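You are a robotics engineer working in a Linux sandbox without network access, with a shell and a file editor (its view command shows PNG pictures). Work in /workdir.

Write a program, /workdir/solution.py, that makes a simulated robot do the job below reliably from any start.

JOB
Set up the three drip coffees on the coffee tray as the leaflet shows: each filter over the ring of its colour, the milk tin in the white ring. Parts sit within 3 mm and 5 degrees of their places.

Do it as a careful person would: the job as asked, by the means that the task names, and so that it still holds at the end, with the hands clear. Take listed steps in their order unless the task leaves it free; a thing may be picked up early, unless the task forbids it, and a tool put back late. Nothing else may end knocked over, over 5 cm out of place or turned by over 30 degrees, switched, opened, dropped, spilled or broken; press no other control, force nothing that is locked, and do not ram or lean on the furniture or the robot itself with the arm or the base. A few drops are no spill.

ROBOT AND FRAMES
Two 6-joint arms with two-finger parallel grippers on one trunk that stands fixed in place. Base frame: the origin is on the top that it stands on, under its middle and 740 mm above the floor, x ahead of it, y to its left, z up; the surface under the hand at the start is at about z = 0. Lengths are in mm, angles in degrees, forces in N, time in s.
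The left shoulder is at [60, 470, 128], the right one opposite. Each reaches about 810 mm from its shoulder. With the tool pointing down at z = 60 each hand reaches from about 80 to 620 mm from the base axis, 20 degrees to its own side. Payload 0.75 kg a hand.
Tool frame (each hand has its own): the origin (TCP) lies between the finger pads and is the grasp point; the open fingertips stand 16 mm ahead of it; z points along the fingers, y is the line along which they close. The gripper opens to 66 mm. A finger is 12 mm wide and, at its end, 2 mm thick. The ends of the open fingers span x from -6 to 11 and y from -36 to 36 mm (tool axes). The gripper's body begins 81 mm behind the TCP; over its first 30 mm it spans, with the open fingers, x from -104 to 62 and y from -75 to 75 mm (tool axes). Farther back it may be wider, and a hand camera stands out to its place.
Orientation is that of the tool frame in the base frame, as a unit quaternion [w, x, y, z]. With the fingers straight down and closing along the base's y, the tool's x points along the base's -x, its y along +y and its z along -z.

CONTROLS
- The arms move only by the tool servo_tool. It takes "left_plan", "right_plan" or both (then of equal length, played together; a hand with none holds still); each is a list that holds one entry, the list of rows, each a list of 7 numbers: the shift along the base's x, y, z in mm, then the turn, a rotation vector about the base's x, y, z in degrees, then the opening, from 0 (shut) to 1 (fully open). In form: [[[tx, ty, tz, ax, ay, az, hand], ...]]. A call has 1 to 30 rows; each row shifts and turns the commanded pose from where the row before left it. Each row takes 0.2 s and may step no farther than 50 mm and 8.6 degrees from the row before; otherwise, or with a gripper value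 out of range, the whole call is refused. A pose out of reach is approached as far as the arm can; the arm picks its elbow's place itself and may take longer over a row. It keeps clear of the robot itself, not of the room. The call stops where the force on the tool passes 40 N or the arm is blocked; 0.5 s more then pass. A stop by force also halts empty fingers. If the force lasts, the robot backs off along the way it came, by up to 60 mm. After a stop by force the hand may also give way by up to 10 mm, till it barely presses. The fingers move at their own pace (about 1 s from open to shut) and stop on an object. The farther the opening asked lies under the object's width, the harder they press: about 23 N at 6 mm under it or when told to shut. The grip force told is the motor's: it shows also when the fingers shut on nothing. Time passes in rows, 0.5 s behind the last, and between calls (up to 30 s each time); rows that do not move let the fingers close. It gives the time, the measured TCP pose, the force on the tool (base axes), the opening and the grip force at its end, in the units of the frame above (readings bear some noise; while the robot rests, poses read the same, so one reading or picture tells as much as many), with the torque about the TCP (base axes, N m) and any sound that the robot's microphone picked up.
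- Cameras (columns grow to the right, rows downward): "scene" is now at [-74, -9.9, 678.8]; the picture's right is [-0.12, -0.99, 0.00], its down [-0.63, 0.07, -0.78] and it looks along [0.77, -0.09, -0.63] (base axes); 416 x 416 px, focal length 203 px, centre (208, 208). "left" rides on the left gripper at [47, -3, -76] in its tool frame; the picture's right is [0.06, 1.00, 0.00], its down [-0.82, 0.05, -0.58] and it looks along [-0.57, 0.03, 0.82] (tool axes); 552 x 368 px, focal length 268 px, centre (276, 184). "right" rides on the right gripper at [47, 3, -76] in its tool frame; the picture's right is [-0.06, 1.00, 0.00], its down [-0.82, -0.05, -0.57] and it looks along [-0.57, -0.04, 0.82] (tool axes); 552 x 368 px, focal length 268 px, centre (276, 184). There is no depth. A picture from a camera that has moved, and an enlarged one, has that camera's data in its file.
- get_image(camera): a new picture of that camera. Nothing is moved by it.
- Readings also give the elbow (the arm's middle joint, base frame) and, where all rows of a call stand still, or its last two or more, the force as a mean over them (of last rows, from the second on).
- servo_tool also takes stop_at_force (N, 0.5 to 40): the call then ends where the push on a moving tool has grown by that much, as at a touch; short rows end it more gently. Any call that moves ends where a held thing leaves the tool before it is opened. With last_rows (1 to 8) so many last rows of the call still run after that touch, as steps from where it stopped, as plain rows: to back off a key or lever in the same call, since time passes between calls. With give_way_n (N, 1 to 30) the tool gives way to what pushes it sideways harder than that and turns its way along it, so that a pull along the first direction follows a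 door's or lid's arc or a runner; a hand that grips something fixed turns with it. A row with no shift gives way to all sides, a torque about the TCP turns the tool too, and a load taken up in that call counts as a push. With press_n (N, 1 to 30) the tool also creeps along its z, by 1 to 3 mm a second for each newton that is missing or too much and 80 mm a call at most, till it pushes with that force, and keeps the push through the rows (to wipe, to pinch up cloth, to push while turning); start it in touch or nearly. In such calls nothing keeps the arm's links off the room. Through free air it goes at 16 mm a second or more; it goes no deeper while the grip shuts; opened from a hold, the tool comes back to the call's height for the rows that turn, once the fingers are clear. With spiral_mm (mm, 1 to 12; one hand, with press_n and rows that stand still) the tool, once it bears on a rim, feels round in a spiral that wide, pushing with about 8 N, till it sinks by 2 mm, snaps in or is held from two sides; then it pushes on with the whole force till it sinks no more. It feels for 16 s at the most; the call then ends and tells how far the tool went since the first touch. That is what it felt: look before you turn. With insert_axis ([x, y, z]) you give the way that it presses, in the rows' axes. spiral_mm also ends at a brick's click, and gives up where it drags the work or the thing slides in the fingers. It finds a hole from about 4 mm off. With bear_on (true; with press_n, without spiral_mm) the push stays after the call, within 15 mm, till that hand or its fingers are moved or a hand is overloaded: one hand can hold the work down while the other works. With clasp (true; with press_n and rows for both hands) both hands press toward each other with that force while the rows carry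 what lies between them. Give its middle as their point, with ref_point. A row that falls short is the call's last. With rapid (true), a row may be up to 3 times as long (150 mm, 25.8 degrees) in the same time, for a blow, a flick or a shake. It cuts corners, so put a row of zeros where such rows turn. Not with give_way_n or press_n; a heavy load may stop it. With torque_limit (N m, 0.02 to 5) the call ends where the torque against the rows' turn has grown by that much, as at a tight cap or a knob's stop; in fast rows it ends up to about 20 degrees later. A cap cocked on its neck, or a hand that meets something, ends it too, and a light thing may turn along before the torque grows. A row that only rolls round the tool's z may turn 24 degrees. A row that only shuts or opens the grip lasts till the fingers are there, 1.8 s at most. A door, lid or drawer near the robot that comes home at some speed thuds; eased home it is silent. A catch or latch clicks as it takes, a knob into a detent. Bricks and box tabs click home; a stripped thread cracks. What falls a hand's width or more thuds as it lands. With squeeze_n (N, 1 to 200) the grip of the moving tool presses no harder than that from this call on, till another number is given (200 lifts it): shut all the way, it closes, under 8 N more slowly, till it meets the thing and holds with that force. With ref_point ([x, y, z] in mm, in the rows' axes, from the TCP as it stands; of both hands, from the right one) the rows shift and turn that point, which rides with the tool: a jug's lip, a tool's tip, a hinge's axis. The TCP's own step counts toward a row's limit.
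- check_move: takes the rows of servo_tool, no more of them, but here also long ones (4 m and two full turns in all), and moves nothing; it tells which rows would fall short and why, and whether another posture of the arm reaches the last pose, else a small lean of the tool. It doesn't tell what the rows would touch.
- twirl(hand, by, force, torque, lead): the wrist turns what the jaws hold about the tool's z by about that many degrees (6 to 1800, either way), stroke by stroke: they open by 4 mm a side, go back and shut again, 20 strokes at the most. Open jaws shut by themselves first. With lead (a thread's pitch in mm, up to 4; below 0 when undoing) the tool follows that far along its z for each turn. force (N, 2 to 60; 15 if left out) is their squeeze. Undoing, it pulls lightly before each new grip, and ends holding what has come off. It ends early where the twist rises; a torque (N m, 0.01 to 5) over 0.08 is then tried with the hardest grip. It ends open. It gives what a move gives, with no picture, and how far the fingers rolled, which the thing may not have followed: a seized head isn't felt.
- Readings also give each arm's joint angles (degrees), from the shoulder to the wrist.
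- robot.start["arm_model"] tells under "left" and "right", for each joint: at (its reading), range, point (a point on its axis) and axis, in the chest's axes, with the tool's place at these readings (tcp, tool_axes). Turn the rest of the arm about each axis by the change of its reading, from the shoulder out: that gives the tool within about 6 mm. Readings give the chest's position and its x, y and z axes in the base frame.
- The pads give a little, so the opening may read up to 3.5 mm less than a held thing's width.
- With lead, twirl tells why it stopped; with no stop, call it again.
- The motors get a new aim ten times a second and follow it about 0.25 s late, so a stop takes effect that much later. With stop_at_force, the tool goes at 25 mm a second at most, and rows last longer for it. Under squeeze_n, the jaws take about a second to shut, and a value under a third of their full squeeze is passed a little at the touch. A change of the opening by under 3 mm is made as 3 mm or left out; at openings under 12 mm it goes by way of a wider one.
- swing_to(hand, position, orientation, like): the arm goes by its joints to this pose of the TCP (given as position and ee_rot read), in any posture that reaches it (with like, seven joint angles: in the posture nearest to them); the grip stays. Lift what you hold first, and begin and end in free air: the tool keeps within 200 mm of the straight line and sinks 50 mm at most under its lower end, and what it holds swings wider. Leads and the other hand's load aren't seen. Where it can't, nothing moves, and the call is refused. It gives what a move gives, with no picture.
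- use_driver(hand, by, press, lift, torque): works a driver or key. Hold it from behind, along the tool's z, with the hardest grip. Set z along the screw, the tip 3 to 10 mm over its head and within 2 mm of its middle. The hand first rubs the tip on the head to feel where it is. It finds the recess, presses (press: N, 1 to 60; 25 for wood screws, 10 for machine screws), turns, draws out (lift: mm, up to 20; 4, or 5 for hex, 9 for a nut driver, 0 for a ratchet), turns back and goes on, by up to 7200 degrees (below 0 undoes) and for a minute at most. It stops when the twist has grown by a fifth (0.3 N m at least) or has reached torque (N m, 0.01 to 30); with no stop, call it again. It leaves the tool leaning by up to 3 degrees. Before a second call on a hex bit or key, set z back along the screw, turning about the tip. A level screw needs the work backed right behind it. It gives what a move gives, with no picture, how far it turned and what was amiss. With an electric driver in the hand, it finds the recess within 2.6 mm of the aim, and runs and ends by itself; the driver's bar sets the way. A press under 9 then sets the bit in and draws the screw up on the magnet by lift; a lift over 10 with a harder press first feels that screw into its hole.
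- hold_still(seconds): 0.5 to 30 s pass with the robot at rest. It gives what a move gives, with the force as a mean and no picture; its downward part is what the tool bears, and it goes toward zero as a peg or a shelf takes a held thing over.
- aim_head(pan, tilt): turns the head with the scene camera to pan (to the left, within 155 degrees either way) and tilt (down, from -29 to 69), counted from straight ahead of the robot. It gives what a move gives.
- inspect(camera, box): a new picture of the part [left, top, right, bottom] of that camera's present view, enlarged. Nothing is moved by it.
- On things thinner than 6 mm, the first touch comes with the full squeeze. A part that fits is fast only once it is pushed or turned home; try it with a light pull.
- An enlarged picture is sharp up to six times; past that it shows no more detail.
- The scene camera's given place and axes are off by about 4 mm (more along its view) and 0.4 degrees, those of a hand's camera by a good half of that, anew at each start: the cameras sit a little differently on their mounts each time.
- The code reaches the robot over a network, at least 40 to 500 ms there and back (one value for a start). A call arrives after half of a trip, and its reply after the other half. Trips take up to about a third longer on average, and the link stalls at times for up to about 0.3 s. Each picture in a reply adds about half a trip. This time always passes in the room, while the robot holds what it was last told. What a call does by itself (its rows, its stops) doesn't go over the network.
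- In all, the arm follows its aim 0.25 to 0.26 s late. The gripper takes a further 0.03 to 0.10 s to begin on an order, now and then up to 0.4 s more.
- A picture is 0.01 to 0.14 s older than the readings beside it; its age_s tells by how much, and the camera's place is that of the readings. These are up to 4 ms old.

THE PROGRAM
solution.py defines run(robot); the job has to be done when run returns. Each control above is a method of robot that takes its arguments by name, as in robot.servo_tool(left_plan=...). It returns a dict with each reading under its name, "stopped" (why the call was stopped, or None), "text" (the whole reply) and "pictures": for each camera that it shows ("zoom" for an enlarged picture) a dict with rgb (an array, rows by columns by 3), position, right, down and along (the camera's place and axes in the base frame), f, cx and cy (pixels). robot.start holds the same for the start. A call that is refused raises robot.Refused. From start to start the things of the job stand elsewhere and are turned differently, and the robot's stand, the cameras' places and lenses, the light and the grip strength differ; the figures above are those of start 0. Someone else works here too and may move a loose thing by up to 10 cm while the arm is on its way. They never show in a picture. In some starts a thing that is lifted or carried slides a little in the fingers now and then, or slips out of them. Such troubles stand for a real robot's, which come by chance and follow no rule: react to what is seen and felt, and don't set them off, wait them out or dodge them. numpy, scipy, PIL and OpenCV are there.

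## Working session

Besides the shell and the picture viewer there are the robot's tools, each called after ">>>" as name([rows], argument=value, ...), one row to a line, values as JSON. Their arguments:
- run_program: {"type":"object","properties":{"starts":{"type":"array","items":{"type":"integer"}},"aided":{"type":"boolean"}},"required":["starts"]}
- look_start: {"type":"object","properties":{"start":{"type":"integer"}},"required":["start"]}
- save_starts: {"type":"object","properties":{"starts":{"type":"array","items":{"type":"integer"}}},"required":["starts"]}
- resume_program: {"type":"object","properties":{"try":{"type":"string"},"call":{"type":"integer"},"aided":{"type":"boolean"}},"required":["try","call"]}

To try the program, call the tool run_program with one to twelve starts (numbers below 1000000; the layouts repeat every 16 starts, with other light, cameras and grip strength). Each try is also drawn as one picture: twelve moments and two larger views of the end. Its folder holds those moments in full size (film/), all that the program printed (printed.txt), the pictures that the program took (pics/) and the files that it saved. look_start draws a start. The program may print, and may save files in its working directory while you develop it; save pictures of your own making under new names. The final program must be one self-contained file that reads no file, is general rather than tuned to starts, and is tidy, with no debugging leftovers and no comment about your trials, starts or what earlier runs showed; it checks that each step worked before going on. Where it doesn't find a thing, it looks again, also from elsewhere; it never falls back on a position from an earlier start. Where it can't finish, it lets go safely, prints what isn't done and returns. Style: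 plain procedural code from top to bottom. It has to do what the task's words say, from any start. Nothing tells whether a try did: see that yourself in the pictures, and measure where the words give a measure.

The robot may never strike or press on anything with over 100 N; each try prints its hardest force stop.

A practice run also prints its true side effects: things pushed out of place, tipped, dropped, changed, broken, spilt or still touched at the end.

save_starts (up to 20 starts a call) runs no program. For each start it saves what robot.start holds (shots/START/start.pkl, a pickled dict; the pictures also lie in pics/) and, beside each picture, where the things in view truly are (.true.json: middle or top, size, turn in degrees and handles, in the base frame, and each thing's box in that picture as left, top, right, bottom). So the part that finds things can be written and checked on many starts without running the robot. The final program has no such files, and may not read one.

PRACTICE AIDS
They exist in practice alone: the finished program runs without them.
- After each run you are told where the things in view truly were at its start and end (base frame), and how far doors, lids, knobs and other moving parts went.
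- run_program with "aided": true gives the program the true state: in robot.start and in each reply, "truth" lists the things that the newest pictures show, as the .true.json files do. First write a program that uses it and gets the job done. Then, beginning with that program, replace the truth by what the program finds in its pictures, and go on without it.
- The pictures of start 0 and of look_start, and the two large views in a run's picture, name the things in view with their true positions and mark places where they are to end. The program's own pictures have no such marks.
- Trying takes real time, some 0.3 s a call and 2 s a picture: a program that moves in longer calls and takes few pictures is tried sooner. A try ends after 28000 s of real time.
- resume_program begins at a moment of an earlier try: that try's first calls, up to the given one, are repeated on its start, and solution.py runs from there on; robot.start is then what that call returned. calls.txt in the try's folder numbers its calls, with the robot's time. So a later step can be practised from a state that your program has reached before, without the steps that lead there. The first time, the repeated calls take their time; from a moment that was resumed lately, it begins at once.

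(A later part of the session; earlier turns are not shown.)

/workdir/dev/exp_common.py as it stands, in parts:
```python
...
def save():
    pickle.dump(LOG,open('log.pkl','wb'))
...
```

```bash
cd /workdir && cat src/f_plan.py
```

```text
# ---------------------------------------------------------------- planning

# For each kind: how low the fingertips go on it, the top and the width of what they
# pinch, and how far the fingers open to take it and to let it go.
GRIPS = {"glass": (65, 80, 57.5, 66, 66), "tin": (35, 52, 50, 66, 62),
         "plate": (10, 17, 56, 66, 66), "chamber": (47, 62, 57, 66, 66),
         "disc": (23.5, 32, 12.8, 34, 18), "lid": (18, 29, 15, 36, 28)}
# The same for a fallen part, which is taken round its body or its rim; a plate by its foot.
SIDE_GRIPS = {"glass": (45, 70, 56, 66, 66), "tin": (20, 45, 50, 66, 66),
              "plate": (5.7, 0, 47.5, 62, 66), "chamber": (19, 42, 57, 66, 66),
              "disc": (-10.5, 40, 48, 62, 62), "lid": (-5, 40, 59.5, 66, 66)}
# For each kind: what it sits in, its height over that part's underside, how deep it dips
# in, and how far from that part's middle it may be aimed.
SEATS = {"tin": ("ring", 0, 12, 0), "glass": ("ring", 0, 12, 0), "plate": ("glass", 73.5, 6.5, 1.5),
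         "chamber": ("plate", 8.5, 8.5, 0.9), "disc": ("chamber", 22, 40, 0.9),
         "lid": ("chamber", 56, 6, 0.7)}
STEPS = [("tin", "glass"), ("plate",), ("chamber",), ("disc",), ("lid",)]
LEANS = np.r_[0, 8, 14, 19, 24:52:4, 52:74:3] * DEG
SIDE_LEANS = np.array([74, 80, 88, 96, 104, 120, 136, 152, 168]) * DEG
SWERVES = np.r_[-96:-24:12, -24:24:8, 24:97:12] * DEG
BACK_OFF, LIFT, HOVER = 50.0, 16.0, 10.0
SPARE_REACH, AMPLE_ROOM = 7.0, 16.0
EXTRA_MOVE, AWKWARD = 3.0, 12.0


def distance_map(profile):
    """The distance from a part over (height + 100, radius), at two cells a millimetre."""
    free = np.ones((560, 280), np.uint8)
    cv2.fillPoly(free, [np.int32(np.rint(np.array(profile) * 2 + [0, 200]))], 0)
    return cv2.distanceTransform(free, cv2.DIST_L2, cv2.DIST_MASK_PRECISE) / 2


DISTANCES = {kind: distance_map(shape["solid"]) for kind, shape in SHAPES.items()}


def clearance(points, margins, parts, blocks=()):
    """For each row of points, the least distance to the parts and blocks, less the margins."""
    shape, points = points.shape[:2], points.reshape(-1, 3)
    margins = np.tile(margins, shape[0])
    gaps = margins + AMPLE_ROOM
    for planes in blocks:
        gaps = np.minimum(gaps, (planes[:, :3] @ points.T + planes[:, 3:]).max(0))
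    beyond = np.sum(points ** 2, 1) - (gaps.clip(0) + 52) ** 2
    for part in parts:
        middle = middle_of(part)
        near = np.flatnonzero(beyond + middle @ middle < points @ (2 * middle))
        for kind, origin, axes in pieces_of(part) if len(near) else []:
            local = (points[near] - origin) @ axes
            row = np.clip(2 * local[:, 2] + 200.5, 0, 559).astype(int)
            column = np.minimum(2 * np.hypot(local[:, 0], local[:, 1]) + 0.5, 279).astype(int)
            gaps[near] = np.minimum(gaps[near], DISTANCES[kind][row, column])
    return (gaps - margins).reshape(shape).min(1)


def ground_of(world):
    """The table, the robot's own feet, the mat and the tray, as blocks."""
    mat = slab(*[(z, MAT_FROM[0], MAT_TO[0], MAT_FROM[1], MAT_TO[1]) for z in (0, -50)])
    tray = slab(*[(z, -TRAY_HALF, TRAY_HALF, -TRAY_HALF, TRAY_HALF) for z in (0, -50)])
    feet = [(SHOULDER[hand] - 40 * UP, 90) for hand in HANDS] + [(POST_TOP, 60)]
    stands = [planes_of(box_corners(top - [half, half, 200], top + [half, half, 0]))
              for top, half in feet]
    return [np.array([[0, 0, 1.0, 0]])] + stands + [
        placed_planes(planes_of(corners), world[name]["p"], world[name]["R"])
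        for name, corners in (("mat", mat), ("tray", tray))]


def robot_points(hand, poses, opening, load=None):
    """Points on the arm and its load at each pose, and the room that each point needs."""
    load = np.zeros((0, 3)) if load is None else load
    finger = FINGER_SKIN + [0, opening / 2, 0]
    finger_margin = 1 + np.clip(-10 - FINGER_SKIN[:, 2], 0, 50) / 10
    tool = np.vstack([finger, finger * [1, -1, 1], GRIPPER_SKIN, load])
    margins = np.r_[finger_margin, finger_margin, np.full(len(GRIPPER_SKIN), 7.0), np.zeros(len(load)),
                    np.full(10, 18.0), np.linspace(52, 36, 10)]
    shares = np.linspace(0, 1, 10)[:, None]
    points = []
    for position, axes in poses:
        q, _ = inverse(hand, position, axes)
        beam = about_z(q[0]) @ about_y(q[1])[:, 2] * UPPER_ARM
        shoulder, elbow, wrist = forward(hand, q)[3][1:4]
        points.append(np.vstack([tool @ axes.T + position, shoulder + (0.3 + 0.7 * shares) * beam,
                                 elbow + shares * (wrist - elbow)]))
    return np.array(points), margins


def heading_of(hand, position):
    return np.arctan2(position[1] - SHOULDER[hand][1], position[0] - SHOULDER[hand][0])


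def nearer_hand(place):
    return min(HANDS, key=lambda hand: np.linalg.norm(place - SHOULDER[hand]))


def yaw_of(axes):
    return np.arctan2(axes[1, 0], axes[0, 0])


def aligning(start, end):
    """The least turn that takes one direction to another."""
    hinge = np.cross(start, end)
    return turn(unit(hinge) * np.arctan2(np.linalg.norm(hinge), start @ end))


def shifted(pose, shift):
    return pose[0] + shift, pose[1]


def backed_off(pose, distance):
    return shifted(pose, -distance * pose[1][:, 2])


def is_in_chamber(part):
    return part["kind"] == "disc" and part.get("seat") is not None


def too_deep(disc, lean):
    """By how much a disc lies too deep in its chamber for fingers that lean so much."""
    lowest = SEATS["disc"][1] + np.interp(lean / DEG, [14, 24, 44, 56], [0, 2.5, 9, 13])
    return max(0, disc["seat"]["p"][2] + lowest - disc["p"][2])


def grip_of(part, lean):
    low, top, width, wide, narrow = (SIDE_GRIPS if lean > LEANS[-1] else GRIPS)[part["kind"]]
    if is_in_chamber(part):
        low, wide = low + too_deep(part, lean), narrow + 4
    return low, top, width, wide, narrow


def gripping(part, lean, azimuth):
    """The tool's pose that pinches the part in the middle of the pads.

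    The lean and the azimuth count as if the part stood upright.
    """
    low, top = grip_of(part, lean)[:2]
    pad = PAD @ pointing(0, lean).T
    height = low - (pad[:, 2].min() if low < top else pad[:, 2].max())
    ahead = pad[np.abs(pad[:, 2] + height - low) < abs(top - low), 0].mean()
    frame = aligning(UP, part["R"][:, 2]) @ about_z(azimuth)
    if is_upturned_plate(part):
        frame = aligning(-UP, part["R"][:, 2]) @ about_z(azimuth) @ about_y(np.pi)
    return part["p"] + frame @ [-ahead, 0, height], frame @ pointing(0, lean)


def hold_of(pose, part):
    """The part's place and axes in the tool's frame."""
    return (part["p"] - pose[0]) @ pose[1], pose[1].T @ part["R"]


def pose_cost(hand, pose, rise, opening, touching, others, world):
    """How awkward it is to work at this pose, from above and from behind; None if it can't be."""
    poses = [backed_off(pose, share * BACK_OFF) for share in (0, 0.2, 0.5, 1)]
    poses.append(shifted(pose, rise * UP))
    reach = min(reach_left(hand, poses[k]) for k in (4, 0, 3))
    if reach < 0:
        return None
    points, margins = robot_points(hand, poses, opening)
    snug = clearance(points[:3], margins, touching, world["ground"]).min()
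    if snug < 0 and clearance(points[:3], margins / 2, touching, world["ground"]).min() < 0:
        return None
    room = clearance(points, margins, others, [world["leaflet"]]).min()
    if room < 2:
        return None
    return (max(0, 14 - room) ** 2 / 15 + 6 * max(0, -snug)
            + max(0, 45 - reach) ** 2 / 220 + 2 * max(0, SPARE_REACH - reach))


def tipping(goal, lean):
    """How far a part that is held very much from the side is tipped as it meets the mat."""
    if goal.get("seat") or is_fallen(goal):
        return 0
    flattest = 60 if HEIGHT[goal["kind"]] > 40 else np.interp(lean / DEG, [104, 140], [52, 70])
    return max(0, lean - flattest * DEG)


def setting_down(goal, lean, azimuth):
    """The part as it is let go at the goal."""
    if is_in_chamber(goal):
        return dict(goal, p=goal["p"] + UP * too_deep(goal, lean))
    tipped = turn(about_z(azimuth)[:, 1] * tipping(goal, lean))
    return dict(goal, p=goal["p"] + UP * lying_offset(goal["kind"], tipped), R=tipped @ goal["R"],
                stays_lying=is_fallen(goal))


def depth_of(part):
    """How deep a part dips into what it sits in."""
    return SEATS[part["kind"]][2] if part.get("seat") else 0


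def likeness(move, hand, lean, taking):
    """One for the same grip as in that move, falling to zero for a quite different one."""
    apart = np.hypot(lean - move["lean"], (taking - move["take"]) / 2)
    return (hand == move["hand"]) * np.exp(-(apart / (12 * DEG)) ** 2)


def upright_grips(part, goal, hand):
    """Ways to hold a standing part, as (effort, lean, azimuth to take it, azimuth to put it)."""
    farthest = max(np.linalg.norm((body["p"] - SHOULDER[hand])[:2]) for body in (part, goal))
    first, second = heading_of(hand, part["p"]), heading_of(hand, goal["p"])
    for lean, swerve in itertools.product(LEANS, SWERVES):
        low, top = grip_of(part, lean)[:2]
        if farthest > 600 + 215 * np.sin(lean + tilt_of(part)) or top - low < 4:
            continue
        fall = setting_down(goal, lean, 0)["p"][2] - goal["p"][2]
        turned = first + swerve + yaw_of(goal["R"]) - yaw_of(part["R"]) - second
        for last in [within_half_turn(turned)] if part["kind"] == "chamber" else SWERVES[3:-3]:
            effort = (8 + 10 * lean ** 2) * lean ** 2 + 2.5 * swerve ** 2 + 6 * last ** 2 + fall
            yield effort, lean, first + swerve, second + last


def side_grips(part, goal, hand):
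    """The same for a fallen part, to stand it on the mat or to lay it down elsewhere."""
    most_tipping = (30 if HEIGHT[part["kind"]] > 40 else 53) * DEG
    first, second = top_heading(part), heading_of(hand, goal["p"])
    for lean, roll in itertools.product(SIDE_LEANS, SWERVES / 2):
        if goal.get("seat") or tipping(goal, lean) > most_tipping:
            continue
        effort = 10 * tipping(goal, lean) + 4 * (lean - tilt_of(part)) ** 2 + 6 * roll ** 2
        if is_fallen(goal):
            yield effort, lean, first + roll, top_heading(goal) + roll
        else:
            for last in np.arange(-48, 49, 24) * DEG:
                yield effort + 6 * last ** 2, lean, first + roll, second + last


def foot_grips(part, goal, hand):
    """The same for an upturned plate, to lay it elsewhere or to let it topple over from its edge."""
    first, second = heading_of(hand, part["p"]), heading_of(hand, goal["p"])
    if is_fallen(goal):
        for lean, swerve, last in itertools.product(LEANS, SWERVES, SWERVES[3:-3:2]):
            effort = 8 * lean ** 2 + 2.5 * swerve ** 2 + 6 * last ** 2
            yield effort, np.pi + lean, first + swerve, second + last
    elif not goal.get("seat"):
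        for lean, swerve, last in itertools.product((141, 145), range(-165, 166, 15), SWERVES):
            yield lean - 136 + 2 * last ** 2, lean * DEG, first + swerve * DEG, second + last


def grips_for(part, goal, hands):
    """All ways to hold the part, from the easiest on. Those like one that failed count as hard."""
    ways = foot_grips if is_upturned_plate(part) else side_grips if is_fallen(part) else upright_grips
    grips = []
    for hand in hands:
        for effort, lean, first, last in ways(part, goal, hand):
            effort += 8 * sum(likeness(move, hand, lean, first) for move in part.get("failed", []))
            grips.append((effort, hand, lean, first, last))
    return sorted(grips)


def moves_for(world, part, goal, others, hands=HANDS):
    """The ways for one hand to take the part to the goal, from the easiest on."""
    seat, under = goal.get("seat"), [other for other in others if other is part.get("seat")]
    near_goal = [other for other in others if other is not seat]
    near_part = [other for other in others if other is not part.get("seat")]
    take_costs, put_costs, ready = {}, {}, []
    for effort, hand, lean, first, last in grips_for(part, goal, hands):
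        while ready and ready[0]["cost"] <= effort:
            yield ready.pop(0)
        wide, narrow = grip_of(part, lean)[3:]
        landed = setting_down(goal, lean, last)
        rise = HOVER + max(0, goal["p"][2] + depth_of(goal) - landed["p"][2])
        if (hand, lean, last) not in put_costs:
            put_costs[hand, lean, last] = pose_cost(
                hand, gripping(landed, lean, last), rise, narrow,
                [landed] + [seat] * (seat is not None), near_goal, world)
        if put_costs[hand, lean, last] is None:
            continue
        if (hand, lean, first) not in take_costs:
            take_costs[hand, lean, first] = pose_cost(
                hand, gripping(part, lean, first), LIFT + depth_of(part), wide,
                [part] + under, near_part, world)
        if take_costs[hand, lean, first] is not None:
            cost = effort + put_costs[hand, lean, last] + take_costs[hand, lean, first]
            ready.append({"cost": cost, "hand": hand, "lean": lean, "take": first, "put": last,
                          "part": part, "goal": landed, "rise": rise})
            ready.sort(key=lambda move: move["cost"])
    yield from ready


def lean_and_roll(hand, pose):
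    """The tool's heading from the shoulder, its lean as a turn seen from there, and its roll."""
    heading = heading_of(hand, pose[0])
    axes = about_z(-heading) @ pose[1]
    lean = aligning(-UP, axes[:, 2])
    return np.r_[heading, turn_of(lean), yaw_of(lean.T @ axes @ pointing(0, 0).T)]


def poses_between(hand, start, end, shares):
    """Poses on the straight way; the tool turns the way that the wrist can follow."""
    first, last = lean_and_roll(hand, start), lean_and_roll(hand, end)
    return [(start[0] + share * (end[0] - start[0]),
             about_z(angles[0]) @ turn(angles[1:4]) @ pointing(angles[4], 0))
            for share, angles in zip(shares, first + np.outer(shares, last - first))]


def distance_between(start, end):
    """The way from pose to pose, with a degree of turn counted as four millimetres."""
    return max(np.linalg.norm(end[0] - start[0]),
               4 * np.linalg.norm(turn_of(end[1] @ start[1].T)) / DEG)


def raised(hand, pose, height, drawn_in):
    """The pose lifted to a height, and drawn in as far as it must be to stay in reach."""
    inward = -about_z(heading_of(hand, pose[0]))[:, 0]
    pose = shifted(pose, max(0, height - pose[0][2]) * UP + drawn_in * inward)
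    for _ in range(12):
        missing = SPARE_REACH - inverse(hand, *pose)[1]
        if missing <= 0:
            break
        pose = shifted(pose, (missing + 2) * inward)
    return pose


def low_way(hand, start, end, room_of):
    """The corners of a low way from pose to pose that keeps clear of things, or None."""
    ends, narrow = room_of([start, end]), None
    for drawn_in, height in itertools.product((0, 60), range(30, 330, 20)):
        if height < min(start[0][2], end[0][2]) - 20:
            continue
        corners = [start, *(raised(hand, pose, height, drawn_in) for pose in (start, end)), end]
        poses = [pose for a, b in zip(corners, corners[1:]) for pose in poses_between(
            hand, a, b, np.linspace(0, 1, int(distance_between(a, b) / 14) + 2)[1:])]
        if min(reach_left(hand, pose) for pose in poses) < min(4, reach_left(hand, start)):
            continue
        places = np.array([pose[0] for pose in poses])
        needed = np.minimum(ends[0] - 1 + 0.25 * np.linalg.norm(places - start[0], axis=1),
                            ends[1] - 1 + 0.25 * np.linalg.norm(places - end[0], axis=1))
        room = room_of(poses)
        if (room >= np.minimum(needed, 14)).all():
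            return corners[1:]
        if narrow is None and (room >= np.minimum(needed, 7)).all():
            narrow = corners[1:]
    return narrow


def room_for(world, hand, opening, obstacles, load, poses):
    blocks = world["ground"] + [world["leaflet"]]
    return clearance(*robot_points(hand, poses, opening, load), obstacles, blocks)


def route(world, hand, start, end, opening, obstacles, load=None):
    """The corners of a way, or None. Where the hand can't just rise, it first steps aside."""
    room_of = partial(room_for, world, hand, opening, obstacles, load)
    if corners := low_way(hand, start, end, room_of):
        return corners
    steps = [about_z(degrees * DEG) @ [25, 0, 10] for degrees in range(0, 360, 30)]
    step = max(steps, key=lambda step: (reach_left(hand, shifted(start, step)) > 4, room_of(
        [shifted(start, step + height * UP) for height in range(0, 100, 15)]).min()))
    rooms = room_of([shifted(start, share * step) for share in (0, 0.3, 0.6, 1)])
    if rooms.min() < min(rooms[0] - 1, 7):
        return None
    corners = low_way(hand, shifted(start, step), end, room_of)
    return corners and [shifted(start, step)] + corners


def load_of(part, hold):
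    return skin_of_part(part) @ hold[1].T + hold[0]


def can_carry(world, move, others):
    """Whether there is a way from the lifted part to the place over its goal."""
    part, lean = move["part"], move["lean"]
    taking = gripping(part, lean, move["take"])
    start = shifted(taking, (LIFT + depth_of(part)) * UP)
    end = shifted(gripping(move["goal"], lean, move["put"]), move["rise"] * UP)
    load = load_of(part, hold_of(taking, part))
    return route(world, move["hand"], start, end, grip_of(part, lean)[2], others, load) is not None


def best_move(world, part, goal, others, hands=HANDS):
    for move in itertools.islice(moves_for(world, part, goal, others, hands), 0, 24, 3):
        if can_carry(world, move, others):
            return move
    return None


def placed_part(world, kind, ring):
    """The part of this kind that is set up over the ring, or the ring itself."""
    if kind == "ring":
        return world["rings"][ring]
    return next((part for part in world["parts"]
                 if part["kind"] == kind and part.get("ring") == ring), None)


def rings_for(kind):
    return ("white",) if kind == "tin" else COLOURS


def goal_of(world, kind, ring):
    """Where a part of this kind belongs over the ring, by what stands there so far."""
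    below, height, _, play = SEATS[kind]
    seat = placed_part(world, below, ring) or goal_of(world, below, ring)
    inward = (world["rings"][ring]["p"] - seat["p"]) * [1, 1, 0]
    place = seat["p"] + height * UP + unit(inward) * min(play, np.linalg.norm(inward))
    goal = new_part(kind, None, place, world["tray"]["R"] @ about_z(np.pi / 2))
    return dict(goal, seat=seat, ring=ring, handles=True)


def open_goals(world, kinds):
    return [goal_of(world, kind, ring) for kind in kinds for ring in rings_for(kind)
            if placed_part(world, kind, ring) is None]


def foreseen(world, part, goal):
    """What will stand around when the part's turn comes, at the most."""
    step = next(k for k, kinds in enumerate(STEPS) if part["kind"] in kinds)
    earlier = sum(STEPS[:step], ())
    staying = [other for other in standing(world, part)
               if other["kind"] not in earlier or other.get("ring")]
    own = (goal["kind"], goal["seat"]["kind"])
    coming = [other for other in open_goals(world, earlier + STEPS[step])
              if other["ring"] != goal["ring"] or other["kind"] not in own]
    return staying + coming


def later_cost(world, part, goal, hands=HANDS):
    """The cost of taking the part straight to its goal when its turn comes."""
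    move = best_move(world, part, goal, foreseen(world, part, goal), hands)
    return np.inf if move is None else move["cost"]


def known_cost(world, part, goal):
    costs = part.setdefault("costs", {})
    if goal["ring"] not in costs:
        costs[goal["ring"]] = later_cost(world, part, goal)
    return costs[goal["ring"]]


def pairings(world, kind):
    """The loose parts of a kind, each with its goal and the cost of taking it straight there."""
    parts = [part for part in world["parts"] if part["kind"] == kind and not part.get("ring")]
    goals = open_goals(world, [kind])
    costs = {(i, j): known_cost(world, part, goal) for i, part in enumerate(parts)
             for j, goal in enumerate(goals) if part["colour"] in (None, goal["ring"])}
    orders = [list(enumerate(order)) for order in itertools.permutations(range(len(goals)), len(parts))]
    best = min((order for order in orders if all(pair in costs for pair in order)), default=[],
               key=lambda order: sum(min(costs[i, j], 30) + 0.002 * np.linalg.norm(
                   parts[i]["p"] - goals[j]["p"]) for i, j in order))
    return [(parts[i], goals[j], costs[i, j]) for i, j in sorted(best, key=lambda pair: pair[1])]


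def room_at(world, part, spot):
    """The free room around the part if it stood at the spot."""
    size = 40 if part["kind"] == "chamber" else RADIUS[part["kind"]]
    return min((np.linalg.norm((spot - middle_of(other))[:2]) - RADIUS[other["kind"]]
                for other in world["parts"] if other is not part), default=1e4) - size


def free_spots(world, part):
    """Level places on the mat with room around them, each with the room that it has."""
    mat, tray = world["mat"], world["tray"]
    spots = []
    for x, y in itertools.product(np.arange(MAT_FROM[0] + FOOT + 8, MAT_TO[0] - FOOT - 6, 18),
                                  np.arange(MAT_FROM[1] + FOOT + 8, MAT_TO[1] - FOOT - 6, 18)):
        spot = mat["p"] + mat["R"] @ [x, y, 0]
        off_tray = np.maximum(np.abs((spot - tray["p"]) @ tray["R"])[:2] - TRAY_HALF, 0)
        room = min(np.linalg.norm(off_tray) - RADIUS[part["kind"]], room_at(world, part, spot))
        if room > 8:
            spots.append((spot, room))
    return spots


def stretch(hand, place):
    """A rough cost of working that far from the shoulder."""
    return (max(0, np.linalg.norm((place - SHOULDER[hand])[:2]) - 540) / 70) ** 2


def stop_at(part, spot, hand, goal):
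    """The part as it should stand at a spot for this hand to take it on to the goal."""
    turned = heading_of(hand, spot) - heading_of(hand, goal["p"])
    return dict(part, p=np.array(spot), R=about_z(turned) @ goal["R"], seat=None, ring=None,
                handles=not is_fallen(part))


def imagined(world, gone, come=()):
    """The world as it would be without some parts, and with some others."""
    kept = [part for part in world["parts"] if not any(part is other for other in gone)]
    return dict(world, parts=[*come, *kept])


def parking_move(world, part, goal):
    """A move to a spot on the mat from which the part can later be taken to its goal."""
    options = [(min(stretch(first, part["p"]) + stretch(first, spot) for first in HANDS)
                + 2 * stretch(second, spot) + 2 * stretch(second, goal["p"]) + max(0, 35 - room) / 6
                + np.linalg.norm(spot - part["p"]) / 300, second, tuple(spot), room)
               for spot, room in free_spots(world, part) for second in HANDS]
    tried, found = [], []
    for _, second, spot, room in sorted(options):
        if len(tried) == 14 or len(found) == 3:
            break
        if any(hand == second and np.hypot(spot[0] - x, spot[1] - y) < 40 for hand, x, y, _ in tried):
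            continue
        tried.append((second, *spot))
        stop = stop_at(part, spot, second, goal)
        move = best_move(world, part, stop, standing(world, part))
        then = imagined(world, [part], [stop])
        if move and (onward := later_cost(then, stop, goal, [second])) < np.inf:
            found.append(dict(move, cost=move["cost"] + max(0, 25 - room) / 6 + EXTRA_MOVE + onward))
    return min(found, key=lambda move: move["cost"], default=None)


def shared_stops(world, part, goal):
    """The part as it would stand at spots that both hands reach."""
    spots = sorted(free_spots(world, part), key=lambda pair: max(0, 35 - pair[1]) / 6 + sum(
        stretch(hand, pair[0]) for hand in HANDS))
    spots = [spot for spot, _ in spots[:9:4]]
    if room_at(world, part, world["tray"]["p"]) > 20:
        spots.insert(0, world["tray"]["p"])
    return [stop_at(part, spot, nearer_hand(goal["p"]), goal) for spot in spots]


def laid_at(part, spot, heading):
    """A fallen part as it would lie at a spot, with its top toward the heading."""
    axes = about_z(heading - top_heading(part)) @ part["R"]
    return dict(part, p=spot + lying_offset(part["kind"], axes), R=axes)


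def lying_stops(world, part, _):
    """A fallen part as it would lie at roomy spots in easy reach, turned in several ways."""
    hand = nearer_hand(part["p"])
    spots = sorted(free_spots(world, part), key=lambda pair: max(0, 45 - pair[1]) / 6 + abs(
        np.linalg.norm((pair[0] - SHOULDER[hand])[:2]) - 450) / 50)
    return [laid_at(part, spot, heading_of(hand, spot) + degrees * DEG)
            for spot, _ in spots[:9:4] for degrees in (110, -110, 0)]


def passing_move(world, part, goal):
    """A move to a stop from which the part can be parked."""
    for stop in (lying_stops if is_fallen(part) else shared_stops)(world, part, goal):
        move = best_move(world, part, stop, standing(world, part))
        if move and (onward := parking_move(imagined(world, [part], [stop]), stop, goal)):
            return dict(move, cost=move["cost"] + EXTRA_MOVE + onward["cost"])
    return None


def fetching_move(world, part, goal, cost):
    """A first move that makes the part's way to its goal cheaper than the given cost, or None."""
    best = None
    for plan in (parking_move, passing_move):
        move = plan(world, part, goal) if cost > AWKWARD else None
        if move and move["cost"] < cost:
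            best, cost = move, move["cost"]
    return best


def can_take(world, part):
    return any(moves_for(world, part, dict(part, seat=None), standing(world, part)))


def neighbours_of(world, part):
    """The loose parts around a part, from the nearest on."""
    others = [other for other in world["parts"] if other is not part and not other.get("ring")]
    return sorted(others, key=lambda other: np.linalg.norm(other["p"] - part["p"]))[:5]


def in_the_way(world, part):
    """The fewest neighbours that have to go for a hand to get at the part."""
    groups = (group for count in range(4)
              for group in itertools.combinations(neighbours_of(world, part), count))
    return next((group for group in groups if can_take(imagined(world, group), part)), ())


def clearing_move(world, part, neighbours):
    """A move that takes one of these neighbours to a roomy spot, out of the way to the part."""
    for other in [other for other in neighbours if other.get("cleared", 0) < 2]:
        apart = np.linalg.norm(other["p"] - part["p"])
        spots = [(np.linalg.norm(spot - other["p"]) / 40 - min(room, 35) / 4, tuple(spot))
                 for spot, room in free_spots(world, other)
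                 if np.linalg.norm(spot - part["p"]) > apart + 50]
        for _, spot in sorted(spots)[:40:5]:
            stop = dict(other, p=np.array(spot), R=about_z(yaw_of(other["R"])), seat=None)
            move = best_move(world, other, stop, standing(world, other))
            if move and can_take(imagined(world, neighbours, [stop]), part):
                other["cleared"] = other.get("cleared", 0) + 1
                return move
    return None


def next_move(world):
    """The next move: setting a part right, fetching one that lies badly, or the leaflet's next part."""
    for part in world["parts"]:
        if part.pop("again", False):
            goal = goal_of(world, part["kind"], part["ring"])
            if move := best_move(world, part, goal, standing(world, part)):
                return move
    kinds = next((kinds for kinds in STEPS if open_goals(world, kinds)), None)
    if kinds is None:
        return None
    pairs = [pair for step in STEPS for kind in step for pair in pairings(world, kind)]
    for part, goal, _ in pairs:
        astray = is_fallen(part) or part["p"][2] > TRAY_TOP - 5
        if astray and (move := parking_move(world, part, goal)):
            return move
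    for part, goal, cost in sorted(pairs, key=lambda pair: pair[2] < np.inf):
        if "weighed" not in part["costs"]:
            move = fetching_move(world, part, goal, cost)
            if move is None and cost == np.inf:
                move = clearing_move(world, part, in_the_way(world, part))
            if move:
                return move
            part["costs"]["weighed"] = True
    due = [(part, goal) for part, goal, _ in pairs if part["kind"] in kinds]
    for part, goal in due:
        if move := best_move(world, part, goal, standing(world, part)):
            return move
    for part, goal in due:
        blocking = in_the_way(world, part) or neighbours_of(world, part)[:2]
        if move := fetching_move(world, part, goal, np.inf) or clearing_move(world, part, blocking):
            return move
    return None
```

```bash
cd /workdir && grep -v inspect runs/033_start175/calls.txt | cut -c1-40 | sed -n 30,130p | paste - - - -; ls runs/033_start175/pics | grep -v zoom | grep png | head -90 | paste - - - - - -
```

```text
40 105.8 s servo_tool	41 106.1 s get_image	42 107.5 s servo_tool	43 108.5 s servo_tool
44 109.5 s servo_tool	45 110.6 s servo_tool	46 111.5 s servo_tool	47 111.8 s get_image
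48 113.4 s servo_tool	49 116.0 s servo_tool	50 116.3 s get_image	51 123.2 s servo_tool
52 124.6 s servo_tool	53 129.4 s servo_tool	54 129.7 s get_image	55 132.3 s servo_tool
56 133.3 s servo_tool	57 134.3 s servo_tool	58 135.3 s servo_tool	59 136.4 s servo_tool
60 137.4 s servo_tool	61 138.9 s servo_tool	62 141.0 s servo_tool	63 141.2 s get_image
64 144.7 s servo_tool	65 148.2 s servo_tool	66 149.2 s swing_to	67 151.2 s servo_tool
68 153.8 s servo_tool	69 158.5 s servo_tool	70 158.8 s get_image	121 215.8 s servo_tool
122 217.2 s servo_tool	123 217.4 s get_image	124 219.8 s servo_tool	125 220.8 s servo_tool
126 221.8 s servo_tool	127 222.8 s servo_tool	128 223.8 s servo_tool	129 225.0 s servo_tool
130 227.6 s servo_tool	131 228.7 s swing_to	132 235.1 s servo_tool	133 236.5 s servo_tool
134 236.7 s get_image	185 273.4 s servo_tool	186 274.8 s servo_tool	187 275.1 s get_image
188 277.4 s servo_tool	189 278.4 s servo_tool	190 279.4 s servo_tool	191 280.4 s servo_tool
192 281.4 s servo_tool	193 282.6 s servo_tool	194 285.2 s servo_tool	195 286.2 s swing_to
196 292.7 s servo_tool	197 294.1 s servo_tool	198 294.3 s get_image	249 330.1 s servo_tool
250 331.5 s servo_tool	251 331.7 s get_image	252 334.2 s servo_tool	253 335.1 s servo_tool
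254 336.1 s servo_tool	255 337.1 s servo_tool	256 338.1 s servo_tool	257 339.3 s servo_tool
258 341.9 s servo_tool	259 343.0 s swing_to	260 349.4 s servo_tool	261 350.8 s servo_tool
262 351.0 s get_image	313 389.0 s servo_tool	314 390.4 s servo_tool	315 390.7 s get_image
316 393.1 s servo_tool	317 394.0 s servo_tool	318 395.1 s servo_tool	319 396.0 s servo_tool
320 397.0 s servo_tool	321 398.2 s servo_tool	322 400.9 s servo_tool	323 401.9 s swing_to
324 408.4 s servo_tool	325 409.8 s servo_tool	326 410.1 s get_image	377 446.9 s servo_tool
378 448.3 s servo_tool	379 448.6 s get_image	380 451.0 s servo_tool	381 451.9 s servo_tool
382 452.9 s servo_tool	383 453.9 s servo_tool	384 455.0 s servo_tool	385 456.2 s servo_tool
386 458.8 s servo_tool	387 459.8 s swing_to	388 466.2 s servo_tool	389 467.6 s servo_tool
390 467.9 s get_image			
000_left.png	000_right.png	000_scene.png	006_scene.png	019_left.png	020_left.png
023_left.png	028_right.png	029_right.png	032_right.png	037_left.png	046_left.png
052_left.png	059_left.png	063_left.png	068_right.png	079_right.png	088_scene.png
144_right.png	156_scene.png	211_right.png	223_scene.png	278_right.png	290_scene.png
345_right.png	356_scene.png	410_right.png	421_scene.png	475_right.png	490_scene.png
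544_right.png	555_scene.png	609_right.png	620_scene.png	674_right.png	688_scene.png
742_right.png	753_scene.png	806_right.png	818_scene.png	871_right.png	885_scene.png
938_right.png	950_scene.png				
```

```bash
cd /workdir && cat src/g_motion.py && cat dev/x_log.py
```

```text
# ---------------------------------------------------------------- moving an arm

# The hand lies off its reading by: joint offsets, sag of four joints per N m, shift and
# tilt of the shoulder, shift and tilt of the tool, and a rest that holds only nearby.
ERROR_SIZES = np.r_[np.array([1, 1, 1, 2, 2, 3, 0.3, 0.5, 2, 2]) * DEG, 6, 6, 3, 0.5 * DEG, 0.5 * DEG,
                    0.7, 0.7, 0.7, 0.3 * DEG, 0.3 * DEG, [0.5] * 3, [0.12 * DEG] * 3]
SHOULDER_SHIFT, NEARBY = slice(10, 13), slice(20, 26)
# A joint rests off its command by a sag, and by friction against its last motion.
SAG_PER_TORQUE = np.array([0, -0.18, -0.13, -1.6, -1.0, 0]) * DEG
FRICTION = np.array([0.33, 0.15, 0, 0, 0.1, 0.2]) * DEG
FRICTION_PER_TORQUE = np.array([0, 0.09, 0.135, 0, 0, 0]) * DEG
MOST_LEAD = np.array([0.8, 0.8, 2.0, 0.8, 2.0, 0.8]) * DEG
# The servo takes a row's shift and turn in whole steps of so many millimetres and degrees.
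ROW_GRAIN = np.repeat([0.1, 0.01], 3)
SQUEEZE = 16
NUDGE = 4.0


def new_arm(hand, reply):
    arm = {"hand": hand, "errors": np.zeros(len(ERROR_SIZES)), "spread": np.diag(ERROR_SIZES ** 2),
           "directions": np.zeros(6), "lead": np.zeros(6), "opening": FULL_OPENING, "held": None,
           "looked_from": np.zeros(3)}
    note_reading(arm, reply)
    return arm


def note_reading(arm, reply):
    hand = arm["hand"]
    w, x, y, z = reply[hand + "_ee_rot"]
    axes = Rotation.from_quat([x, y, z, w]).as_matrix()
    arm["read"] = np.array(reply[hand + "_position"], float), axes
    arm["q"] = inverse(hand, *arm["read"])[0]
    arm["width"] = reply[hand + "_opening"]
    arm["posture"] = list(reply[hand + "_joint angles"])


def true_pose(hand, q, errors):
    """Where the tool truly is at these joint readings."""
    sag = np.r_[0, errors[6:10], 0] * gravity_torques(hand, q)
    position, axes = forward(hand, q + errors[:6] + sag)[:2]
    tilt = turn([*errors[13:15], 0])
    position = tilt @ (position + axes @ errors[15:18] - SHOULDER[hand]) + SHOULDER[hand]
    return (position + errors[SHOULDER_SHIFT] + errors[20:23],
            turn(errors[23:]) @ tilt @ axes @ turn([*errors[18:20], 0]))


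def pose_of(arm):
    return true_pose(arm["hand"], arm["q"], arm["errors"])


def twist_between(start, end):
    return np.r_[end[0] - start[0], turn_of(end[1] @ start[1].T)]


def joints_for(arm, pose):
    """The readings at which the tool truly takes the pose; short of reach it leans more."""
    hand, aim = arm["hand"], pose
    for _ in range(3):
        q = inverse(hand, *aim)[0]
        read, true = forward(hand, q), true_pose(hand, q, arm["errors"])
        aim = read[0] + pose[0] - true[0], pose[1] @ true[1].T @ read[1]
    return inverse(hand, *leaned(hand, aim, 2))[0]


def lag_of(arm, q, directions):
    """How far the commands lead the joints when these come in the given directions."""
    torques = gravity_torques(arm["hand"], q)
    return SAG_PER_TORQUE * torques + directions * (FRICTION + FRICTION_PER_TORQUE * np.abs(torques))


def command_for(arm, q, directions):
    command = q + lag_of(arm, q, directions) + arm["lead"]
    command[2] = max(command[2], LOWEST[2])
    return forward(arm["hand"], command)[:2]


def swing(robot, arm, command):
    """Moves the arm by its joints, which also makes its commanded pose known."""
    x, y, z, w = Rotation.from_matrix(command[1]).as_quat().tolist()
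    try:
        note_reading(arm, robot.swing_to(hand=arm["hand"], position=command[0].tolist(),
                                         orientation=[w, x, y, z], like=arm["posture"]))
    except robot.Refused:
        command = command_for(arm, arm["q"], arm["directions"])
    arm["command"] = command


def check_command(robot, arm):
    """Gives the command anew if the arm isn't near it: letting go under a load shifts it."""
    if distance_between(command_for(arm, arm["q"], arm["directions"]), arm["command"]) > 6:
        swing(robot, arm, arm["command"])


def send(robot, arm, commands):
    """Plays commanded poses as rows. Returns whether they ran without a stop."""
    rows = []
    for command in commands:
        twist = twist_between(arm["command"], command) / [1, 1, 1, DEG, DEG, DEG]
        count = int(max(np.linalg.norm(twist[:3]) / 48, np.linalg.norm(twist[3:]) / 8.4)) + 1
        step = np.rint(twist / count / ROW_GRAIN) * ROW_GRAIN
        rows += [[*step.tolist(), arm["opening"] / FULL_OPENING]] * count
        position, axes = arm["command"]
        arm["command"] = position + count * step[:3], turn(count * step[3:] * DEG) @ axes
    for first in range(0, len(rows), 30):
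        plan = {arm["hand"] + "_plan": [rows[first:first + 30]]}
        try:
            reply = robot.servo_tool(**plan, squeeze_n=SQUEEZE)
        except robot.Refused:
            reply = dict(robot.hold_still(seconds=0.5), stopped="refused")
        note_reading(arm, reply)
        if reply["stopped"]:
            arm["directions"], arm["lead"] = np.zeros(6), np.zeros(6)
            swing(robot, arm, command_for(arm, arm["q"], 0))
            return False
    return True


def set_opening(robot, arm, opening):
    arm["opening"] = min(opening, FULL_OPENING)
    return send(robot, arm, [arm["command"]] * 2)


def follow(robot, arm, corners):
    """Takes the tool along straight legs, each begun and ended slowly."""
    pose, q, commands = pose_of(arm), arm["q"], []
    arm["lead"] = np.zeros(6)
    for corner in corners:
        way = distance_between(pose, corner)
        times = np.linspace(0, 1, int(min(27, 2 + way / 40 + 0.7 * np.sqrt(way))) + 1)
        shares = times ** 2 * (3 - 2 * times)
        path = np.array([q] + [joints_for(arm, each)
                               for each in poses_between(arm["hand"], pose, corner, shares[1:])])
        directions = np.clip(np.diff(path, axis=0) / np.diff(shares)[:, None] / (0.04 * DEG), -1, 1)
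        leg = [command_for(arm, q, 0.7 * directions[0])]
        leg += [command_for(arm, each, direction) for each, direction in zip(path[1:], directions)]
        if len(commands) + len(leg) > 29:
            if not send(robot, arm, commands):
                return False
            commands = []
        pose, q, commands = corner, path[-1], commands + leg
        arm["directions"] = directions[-1]
    return send(robot, arm, commands)


def place_of(pose, point):
    return pose[0] + pose[1] @ point


def nudge(robot, arm, shift, axes, point, way):
    """A small step that shifts a point of the tool, and turns the tool toward the axes if it can.

    The wrist makes the fine corrections. The three big joints stick, so they only go on
    in the directions that the way of approach asks of them.
    """
    hand, q, last = arm["hand"], arm["q"], arm["directions"]
    position, read, joint_axes, joint_points = forward(hand, q)
    slopes = np.c_[np.cross(joint_axes, position + read @ point - joint_points), joint_axes].T
    onward = np.linalg.solve(slopes, np.r_[way, 0, 0, 0])
    allowed = np.where(np.abs(onward) > 0.04 * DEG, np.sign(onward), np.rint(last))[:3]
    low = np.r_[np.where(allowed < 0, -1, -1e-6), -1, -1, -1]
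    high = np.r_[np.where(allowed > 0, 1, 1e-6), 1, 1, 1]
    weights = 1 / np.array([0.3, 0.3, 0.6, 1.5 * DEG, 1.5 * DEG, 1.0 * DEG])
    wanted = np.r_[shift, turn_of(axes @ pose_of(arm)[1].T)]
    step = lsq_linear(np.vstack([slopes * weights[:, None], np.eye(6) / (5 * DEG)]),
                      np.r_[wanted * weights, np.zeros(6)], (low, high)).x
    lead = inverse(hand, *arm["command"])[0] - q - lag_of(arm, q, last)
    most = MOST_LEAD + [0, abs(arm["lead"][2]) / 2, 0, 0, 0, 0]
    arm["lead"] = np.clip((arm["lead"] + lead) / 2, -most, most)
    arm["directions"] = np.where(np.abs(step) > 0.02 * DEG, np.sign(step), last)
    return send(robot, arm, [command_for(arm, q + step, arm["directions"])])


def ease_to(robot, arm, pose, point, way, tolerance, gate=0.0):
    """Feeds a point of the tool along the way to where the pose puts it, and mends its aim.

    The gate, so far before the end, is passed only when well aimed. Returns whether the
    point got there, or stuck just short of it and well past the gate.
    """
    waits, pushes, nearest, outside = 0, 0, np.inf, True
    for _ in range(30):
        miss = place_of(pose, point) - place_of(pose_of(arm), point)
        ahead = miss @ way
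        aside = miss - ahead * way
        if ahead < nearest - 1:
            nearest, pushes = ahead, 0
        if outside and ahead < gate:
            waits, outside = 0, False
        advance = np.clip(ahead, 0, NUDGE)
        if ahead < 1.2 and np.linalg.norm(aside) < tolerance + max(0, -ahead - 1) / 2 + waits / 8:
            return True
        if ahead > gate > 0 and np.linalg.norm(aside) > 1.1 + waits / 8:
            advance = min(advance, max(0, ahead - gate - 3))
        waits += advance < 1.2
        pushes += advance / NUDGE / (2 if ahead > gate + 4 > 4 else 1)
        if pushes > 4.5:
            break
        if not nudge(robot, arm, aside + advance * way, pose[1], point, way):
            return False
    return ahead < (min(gate - 2, 4) if gate else 2.5)


def travel(robot, world, arm, pose, anyhow=False):
    """Takes the hand and what it holds to a pose, over the things in between.

    With anyhow, it takes the highest way where no way keeps the usual room.
    """
    hand, held = arm["hand"], arm["held"]
    if held is None:
        check_command(robot, arm)
    start = pose_of(arm)
    load = None if held is None else load_of(held, arm["hold"])
    opening = arm["width"] if held else max(arm["width"], arm["opening"])
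    corners = route(world, hand, start, pose, opening, standing(world, held), load)
    if corners is None:
        if not anyhow:
            return False
        corners = [raised(hand, start, 320, 0), raised(hand, pose, 320, 0), pose]
    ways = [distance_between(a, b) for a, b in zip([start] + corners, corners)]
    return follow(robot, arm, [corner for corner, way in zip(corners[:-1], ways) if way > 1] + [pose])


def park(robot, world, arm):
    """Takes the hand out of the way and out of the head camera's sight."""
    home = HOME[arm["hand"]], pointing(0, 0)
    for _ in range(3):
        if distance_between(pose_of(arm), home) > 50:
            travel(robot, world, arm, home, anyhow=True)




# ======== dev logging
import pickle as _pk, time as _tm, traceback as _tb, copy as _cp
_LOG=[]; _SNAP={}; _TXT=[]; _S={'n':0,'truth':[], 't0':_tm.process_time()}
np.set_printoptions(precision=1,suppress=True,linewidth=200)
def note(*a):
    _TXT.append('%3d '%_S['n']+' '.join(str(x) for x in a))
def _strip(r): return dict(r,pictures={k:{a:b for a,b in p.items() if a!='rgb'} for k,p in r.get('pictures',{}).items()})
class _Rec:
    def __init__(s,robot):
        s.r=robot; s.start=robot.start; s.Refused=robot.Refused; _LOG.append(('start',{},_strip(robot.start)))
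    def __getattr__(s,name):
        f=getattr(s.r,name)
        def g(**kw):
            _S['n']+=1
            try: r=f(**kw)
            except s.Refused as e: note('REFUSED',name,e); _S['n']-=1; raise
            _LOG.append((name,kw,_strip(r)))
            if r.get('stopped'): note('STOPPED',name,r['stopped'])
            if 'time' in r: _S['time']=r['time']
            for k in r:
                if 'sound' in k or 'hear' in k: note('SOUND',r[k])
            return r
        return g
def _nm(p): return p['kind']+':'+str(p['colour'] or '')
def _light(world): return {k:v for k,v in world.items() if k not in('head','latest','changed')}
_o={k:globals()[k] for k in 'look do_move run ease_to resurvey follow judge_seat find_again forget set_aside search_by_hand find_parts putting'.split()}
def look(robot,world,arm,watched=None,*a,**k):
    _SNAP[_S['n']+1]=_cp.deepcopy((_light(world),arm,watched,a))
    p0=pose_of(arm); h0=arm.get('hold'); w0=None if watched is None else dict(watched)
    v=_o['look'](robot,world,arm,watched,*a,**k); d=twist_between(p0,pose_of(arm)); t='   look f%.2f d%s %s'%(v['share'],d[:3],d[3:]/DEG)
    if arm['held']: d=twist_between(h0,arm['hold']); t+=' held %.2f %s %s w%.1f'%(arm['held']['share'],d[:3],d[3:]/DEG,arm['width'])
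    if watched is not None: d=twist_between((w0['p'],w0['R']),(watched['p'],watched['R'])); t+=' %s %.2f %s %s'%(watched['kind'],watched.get('share',0),d[:3],d[3:]/DEG)
    note(t)
    for p in standing(world):
        if p.get('doubted'): note('DOUBT',_nm(p),p['p'])
    return v
def find_again(view,part,others):
    w0=dict(part); r=_o['find_again'](view,part,others); d=twist_between((w0['p'],w0['R']),(part['p'],part['R'])); note('AGAIN',_nm(part),'%.2f>%.2f'%(w0.get('share',0),r),d[:3],d[3:]/DEG); return r
def ease_to(robot,arm,pose,point,way,tol,gate=0.0):
    n=_S['n']; r=_o['ease_to'](robot,arm,pose,point,way,tol,gate); note('   ease' if r else 'EASE FAILED',_S['n']-n,place_of(pose_of(arm),point)-place_of(pose,point),'tilt %.1f'%(np.linalg.norm(turn_of(pose_of(arm)[1]@pose[1].T))/DEG)); return r
def forget(world,part): note('FORGET',_nm(part),part['p']); _o['forget'](world,part)
def set_aside(*a): note('ASIDE'); _o['set_aside'](*a)
def search_by_hand(robot,world):
    if missing_parts(world): note('HANDSEARCH',missing_parts(world))
    _o['search_by_hand'](robot,world)
def find_parts(view,world,*a,**k):
    n=len(world['parts']); wanted=missing_parts(world); _o['find_parts'](view,world,*a,**k); r=world['parts'][n:]
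    if len(wanted)>8: note('FOUND',len(r),'least %.2f'%min(p['share'] for p in r))
    elif wanted: note('FOUND',[(_nm(p),middle_of(p).round().tolist(),p['R'][:,2].round(2).tolist(),round(float(p['share']),2)) for p in r])
    return r
def resurvey(robot,world,*a,**k):
    _SNAP['r%d'%(_S['n']+1)]=_cp.deepcopy(_light(world)); note('RESURVEY'); r=_o['resurvey'](robot,world,*a,**k)
    if missing_parts(world): note('MISSING',missing_parts(world))
    return r
def judge_seat(view,world,p):
    z=p['p'][2]; tilt=np.arccos(min(1,p['R'][2,2]))/DEG; _o['judge_seat'](view,world,p)
    note('REDO off' if p['again'] else '   ok off',(p['p']-world['rings'][p['ring']]['p'])[:2].round(1),'dz %.1f tilt %.1f'%(z-goal_of(world,p['kind'],p['ring'])['p'][2],tilt),'yaw %.1f'%((yaw_of(p['R'])-yaw_of(world['tray']['R']))/DEG%180-90) if p['kind']=='chamber' else '',p['fault'] or '')
def do_move(robot,world,m):
    _S['world']=world; p,g,h=m['part'],m['goal'],m['hand']
    note('MOVE t%.0f'%_S.get('time',0),_nm(p),p['p'].round(),'->',g.get('ring') or g['p'].round(),h,'lean %.0f take %.0f put %.0f cost %.0f'%(m['lean']/DEG,(m['take']-heading_of(h,p['p']))/DEG,(m['put']-heading_of(h,g['p']))/DEG,m['cost']))
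    t=_o['do_move'](robot,world,m)
    if t: note('TROUBLE',t)
    return t
def run(robot):
    try: _o['run'](_Rec(robot))
    except Exception: note('CRASH',_tb.format_exc()); print(_tb.format_exc()[-600:])
    note('END cpu %.0f'%(_tm.process_time()-_S['t0']))
    if type(robot).__name__!='Replay':
        open('notes.txt','w').write('\n'.join(_TXT)+'\n'); _pk.dump((_LOG,_SNAP,{k:v for k,v in _S.get('world',{}).get('head',{}).items() if k in('p','R','f','centre')}),open('log.pkl','wb'))
```

```bash
cd /workdir && python -c "
from PIL import Image
d='runs/033_start175/pics/'
n=['079_right','144_right','211_right','938_right']
ims=[Image.open(d+x+'.png').convert('RGB') for x in n]
W=Image.new('RGB',(552*2,368*2))
for i,im in enumerate(ims): W.paste(im,((i%2)*552,(i//2)*368))
W.save('viz/f175.png')
"; cat runs/033_start175/pics/144_right.json; ls runs/033_start175/pics | sed -n 250,300p | paste - - - - - -
```

```text
{"position": [255.8, -402.8, 154.4], "right": [-0.6126, -0.6763, 0.4091], "down": [-0.5595, 0.7367, 0.3798], "along": [-0.5583, 0.0037, -0.8296], "f": 267.7, "cx": 276.0, "cy": 184.0, "age_s": 0.03}201_zoom.png	202_zoom.json	202_zoom.png	203_zoom.json	203_zoom.png	204_zoom.json
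204_zoom.png	205_zoom.json	205_zoom.png	206_zoom.json	206_zoom.png	207_zoom.json
207_zoom.png	211_right.json	211_right.png	223_scene.json	223_scene.png	224_zoom.json
224_zoom.png	225_zoom.json	225_zoom.png	226_zoom.json	226_zoom.png	227_zoom.json
227_zoom.png	228_zoom.json	228_zoom.png	229_zoom.json	229_zoom.png	230_zoom.json
230_zoom.png	231_zoom.json	231_zoom.png	232_zoom.json	232_zoom.png	233_zoom.json
233_zoom.png	234_zoom.json	234_zoom.png	235_zoom.json	235_zoom.png	236_zoom.json
236_zoom.png	237_zoom.json	237_zoom.png	238_zoom.json	238_zoom.png	239_zoom.json
239_zoom.png	240_zoom.json	240_zoom.png			
```

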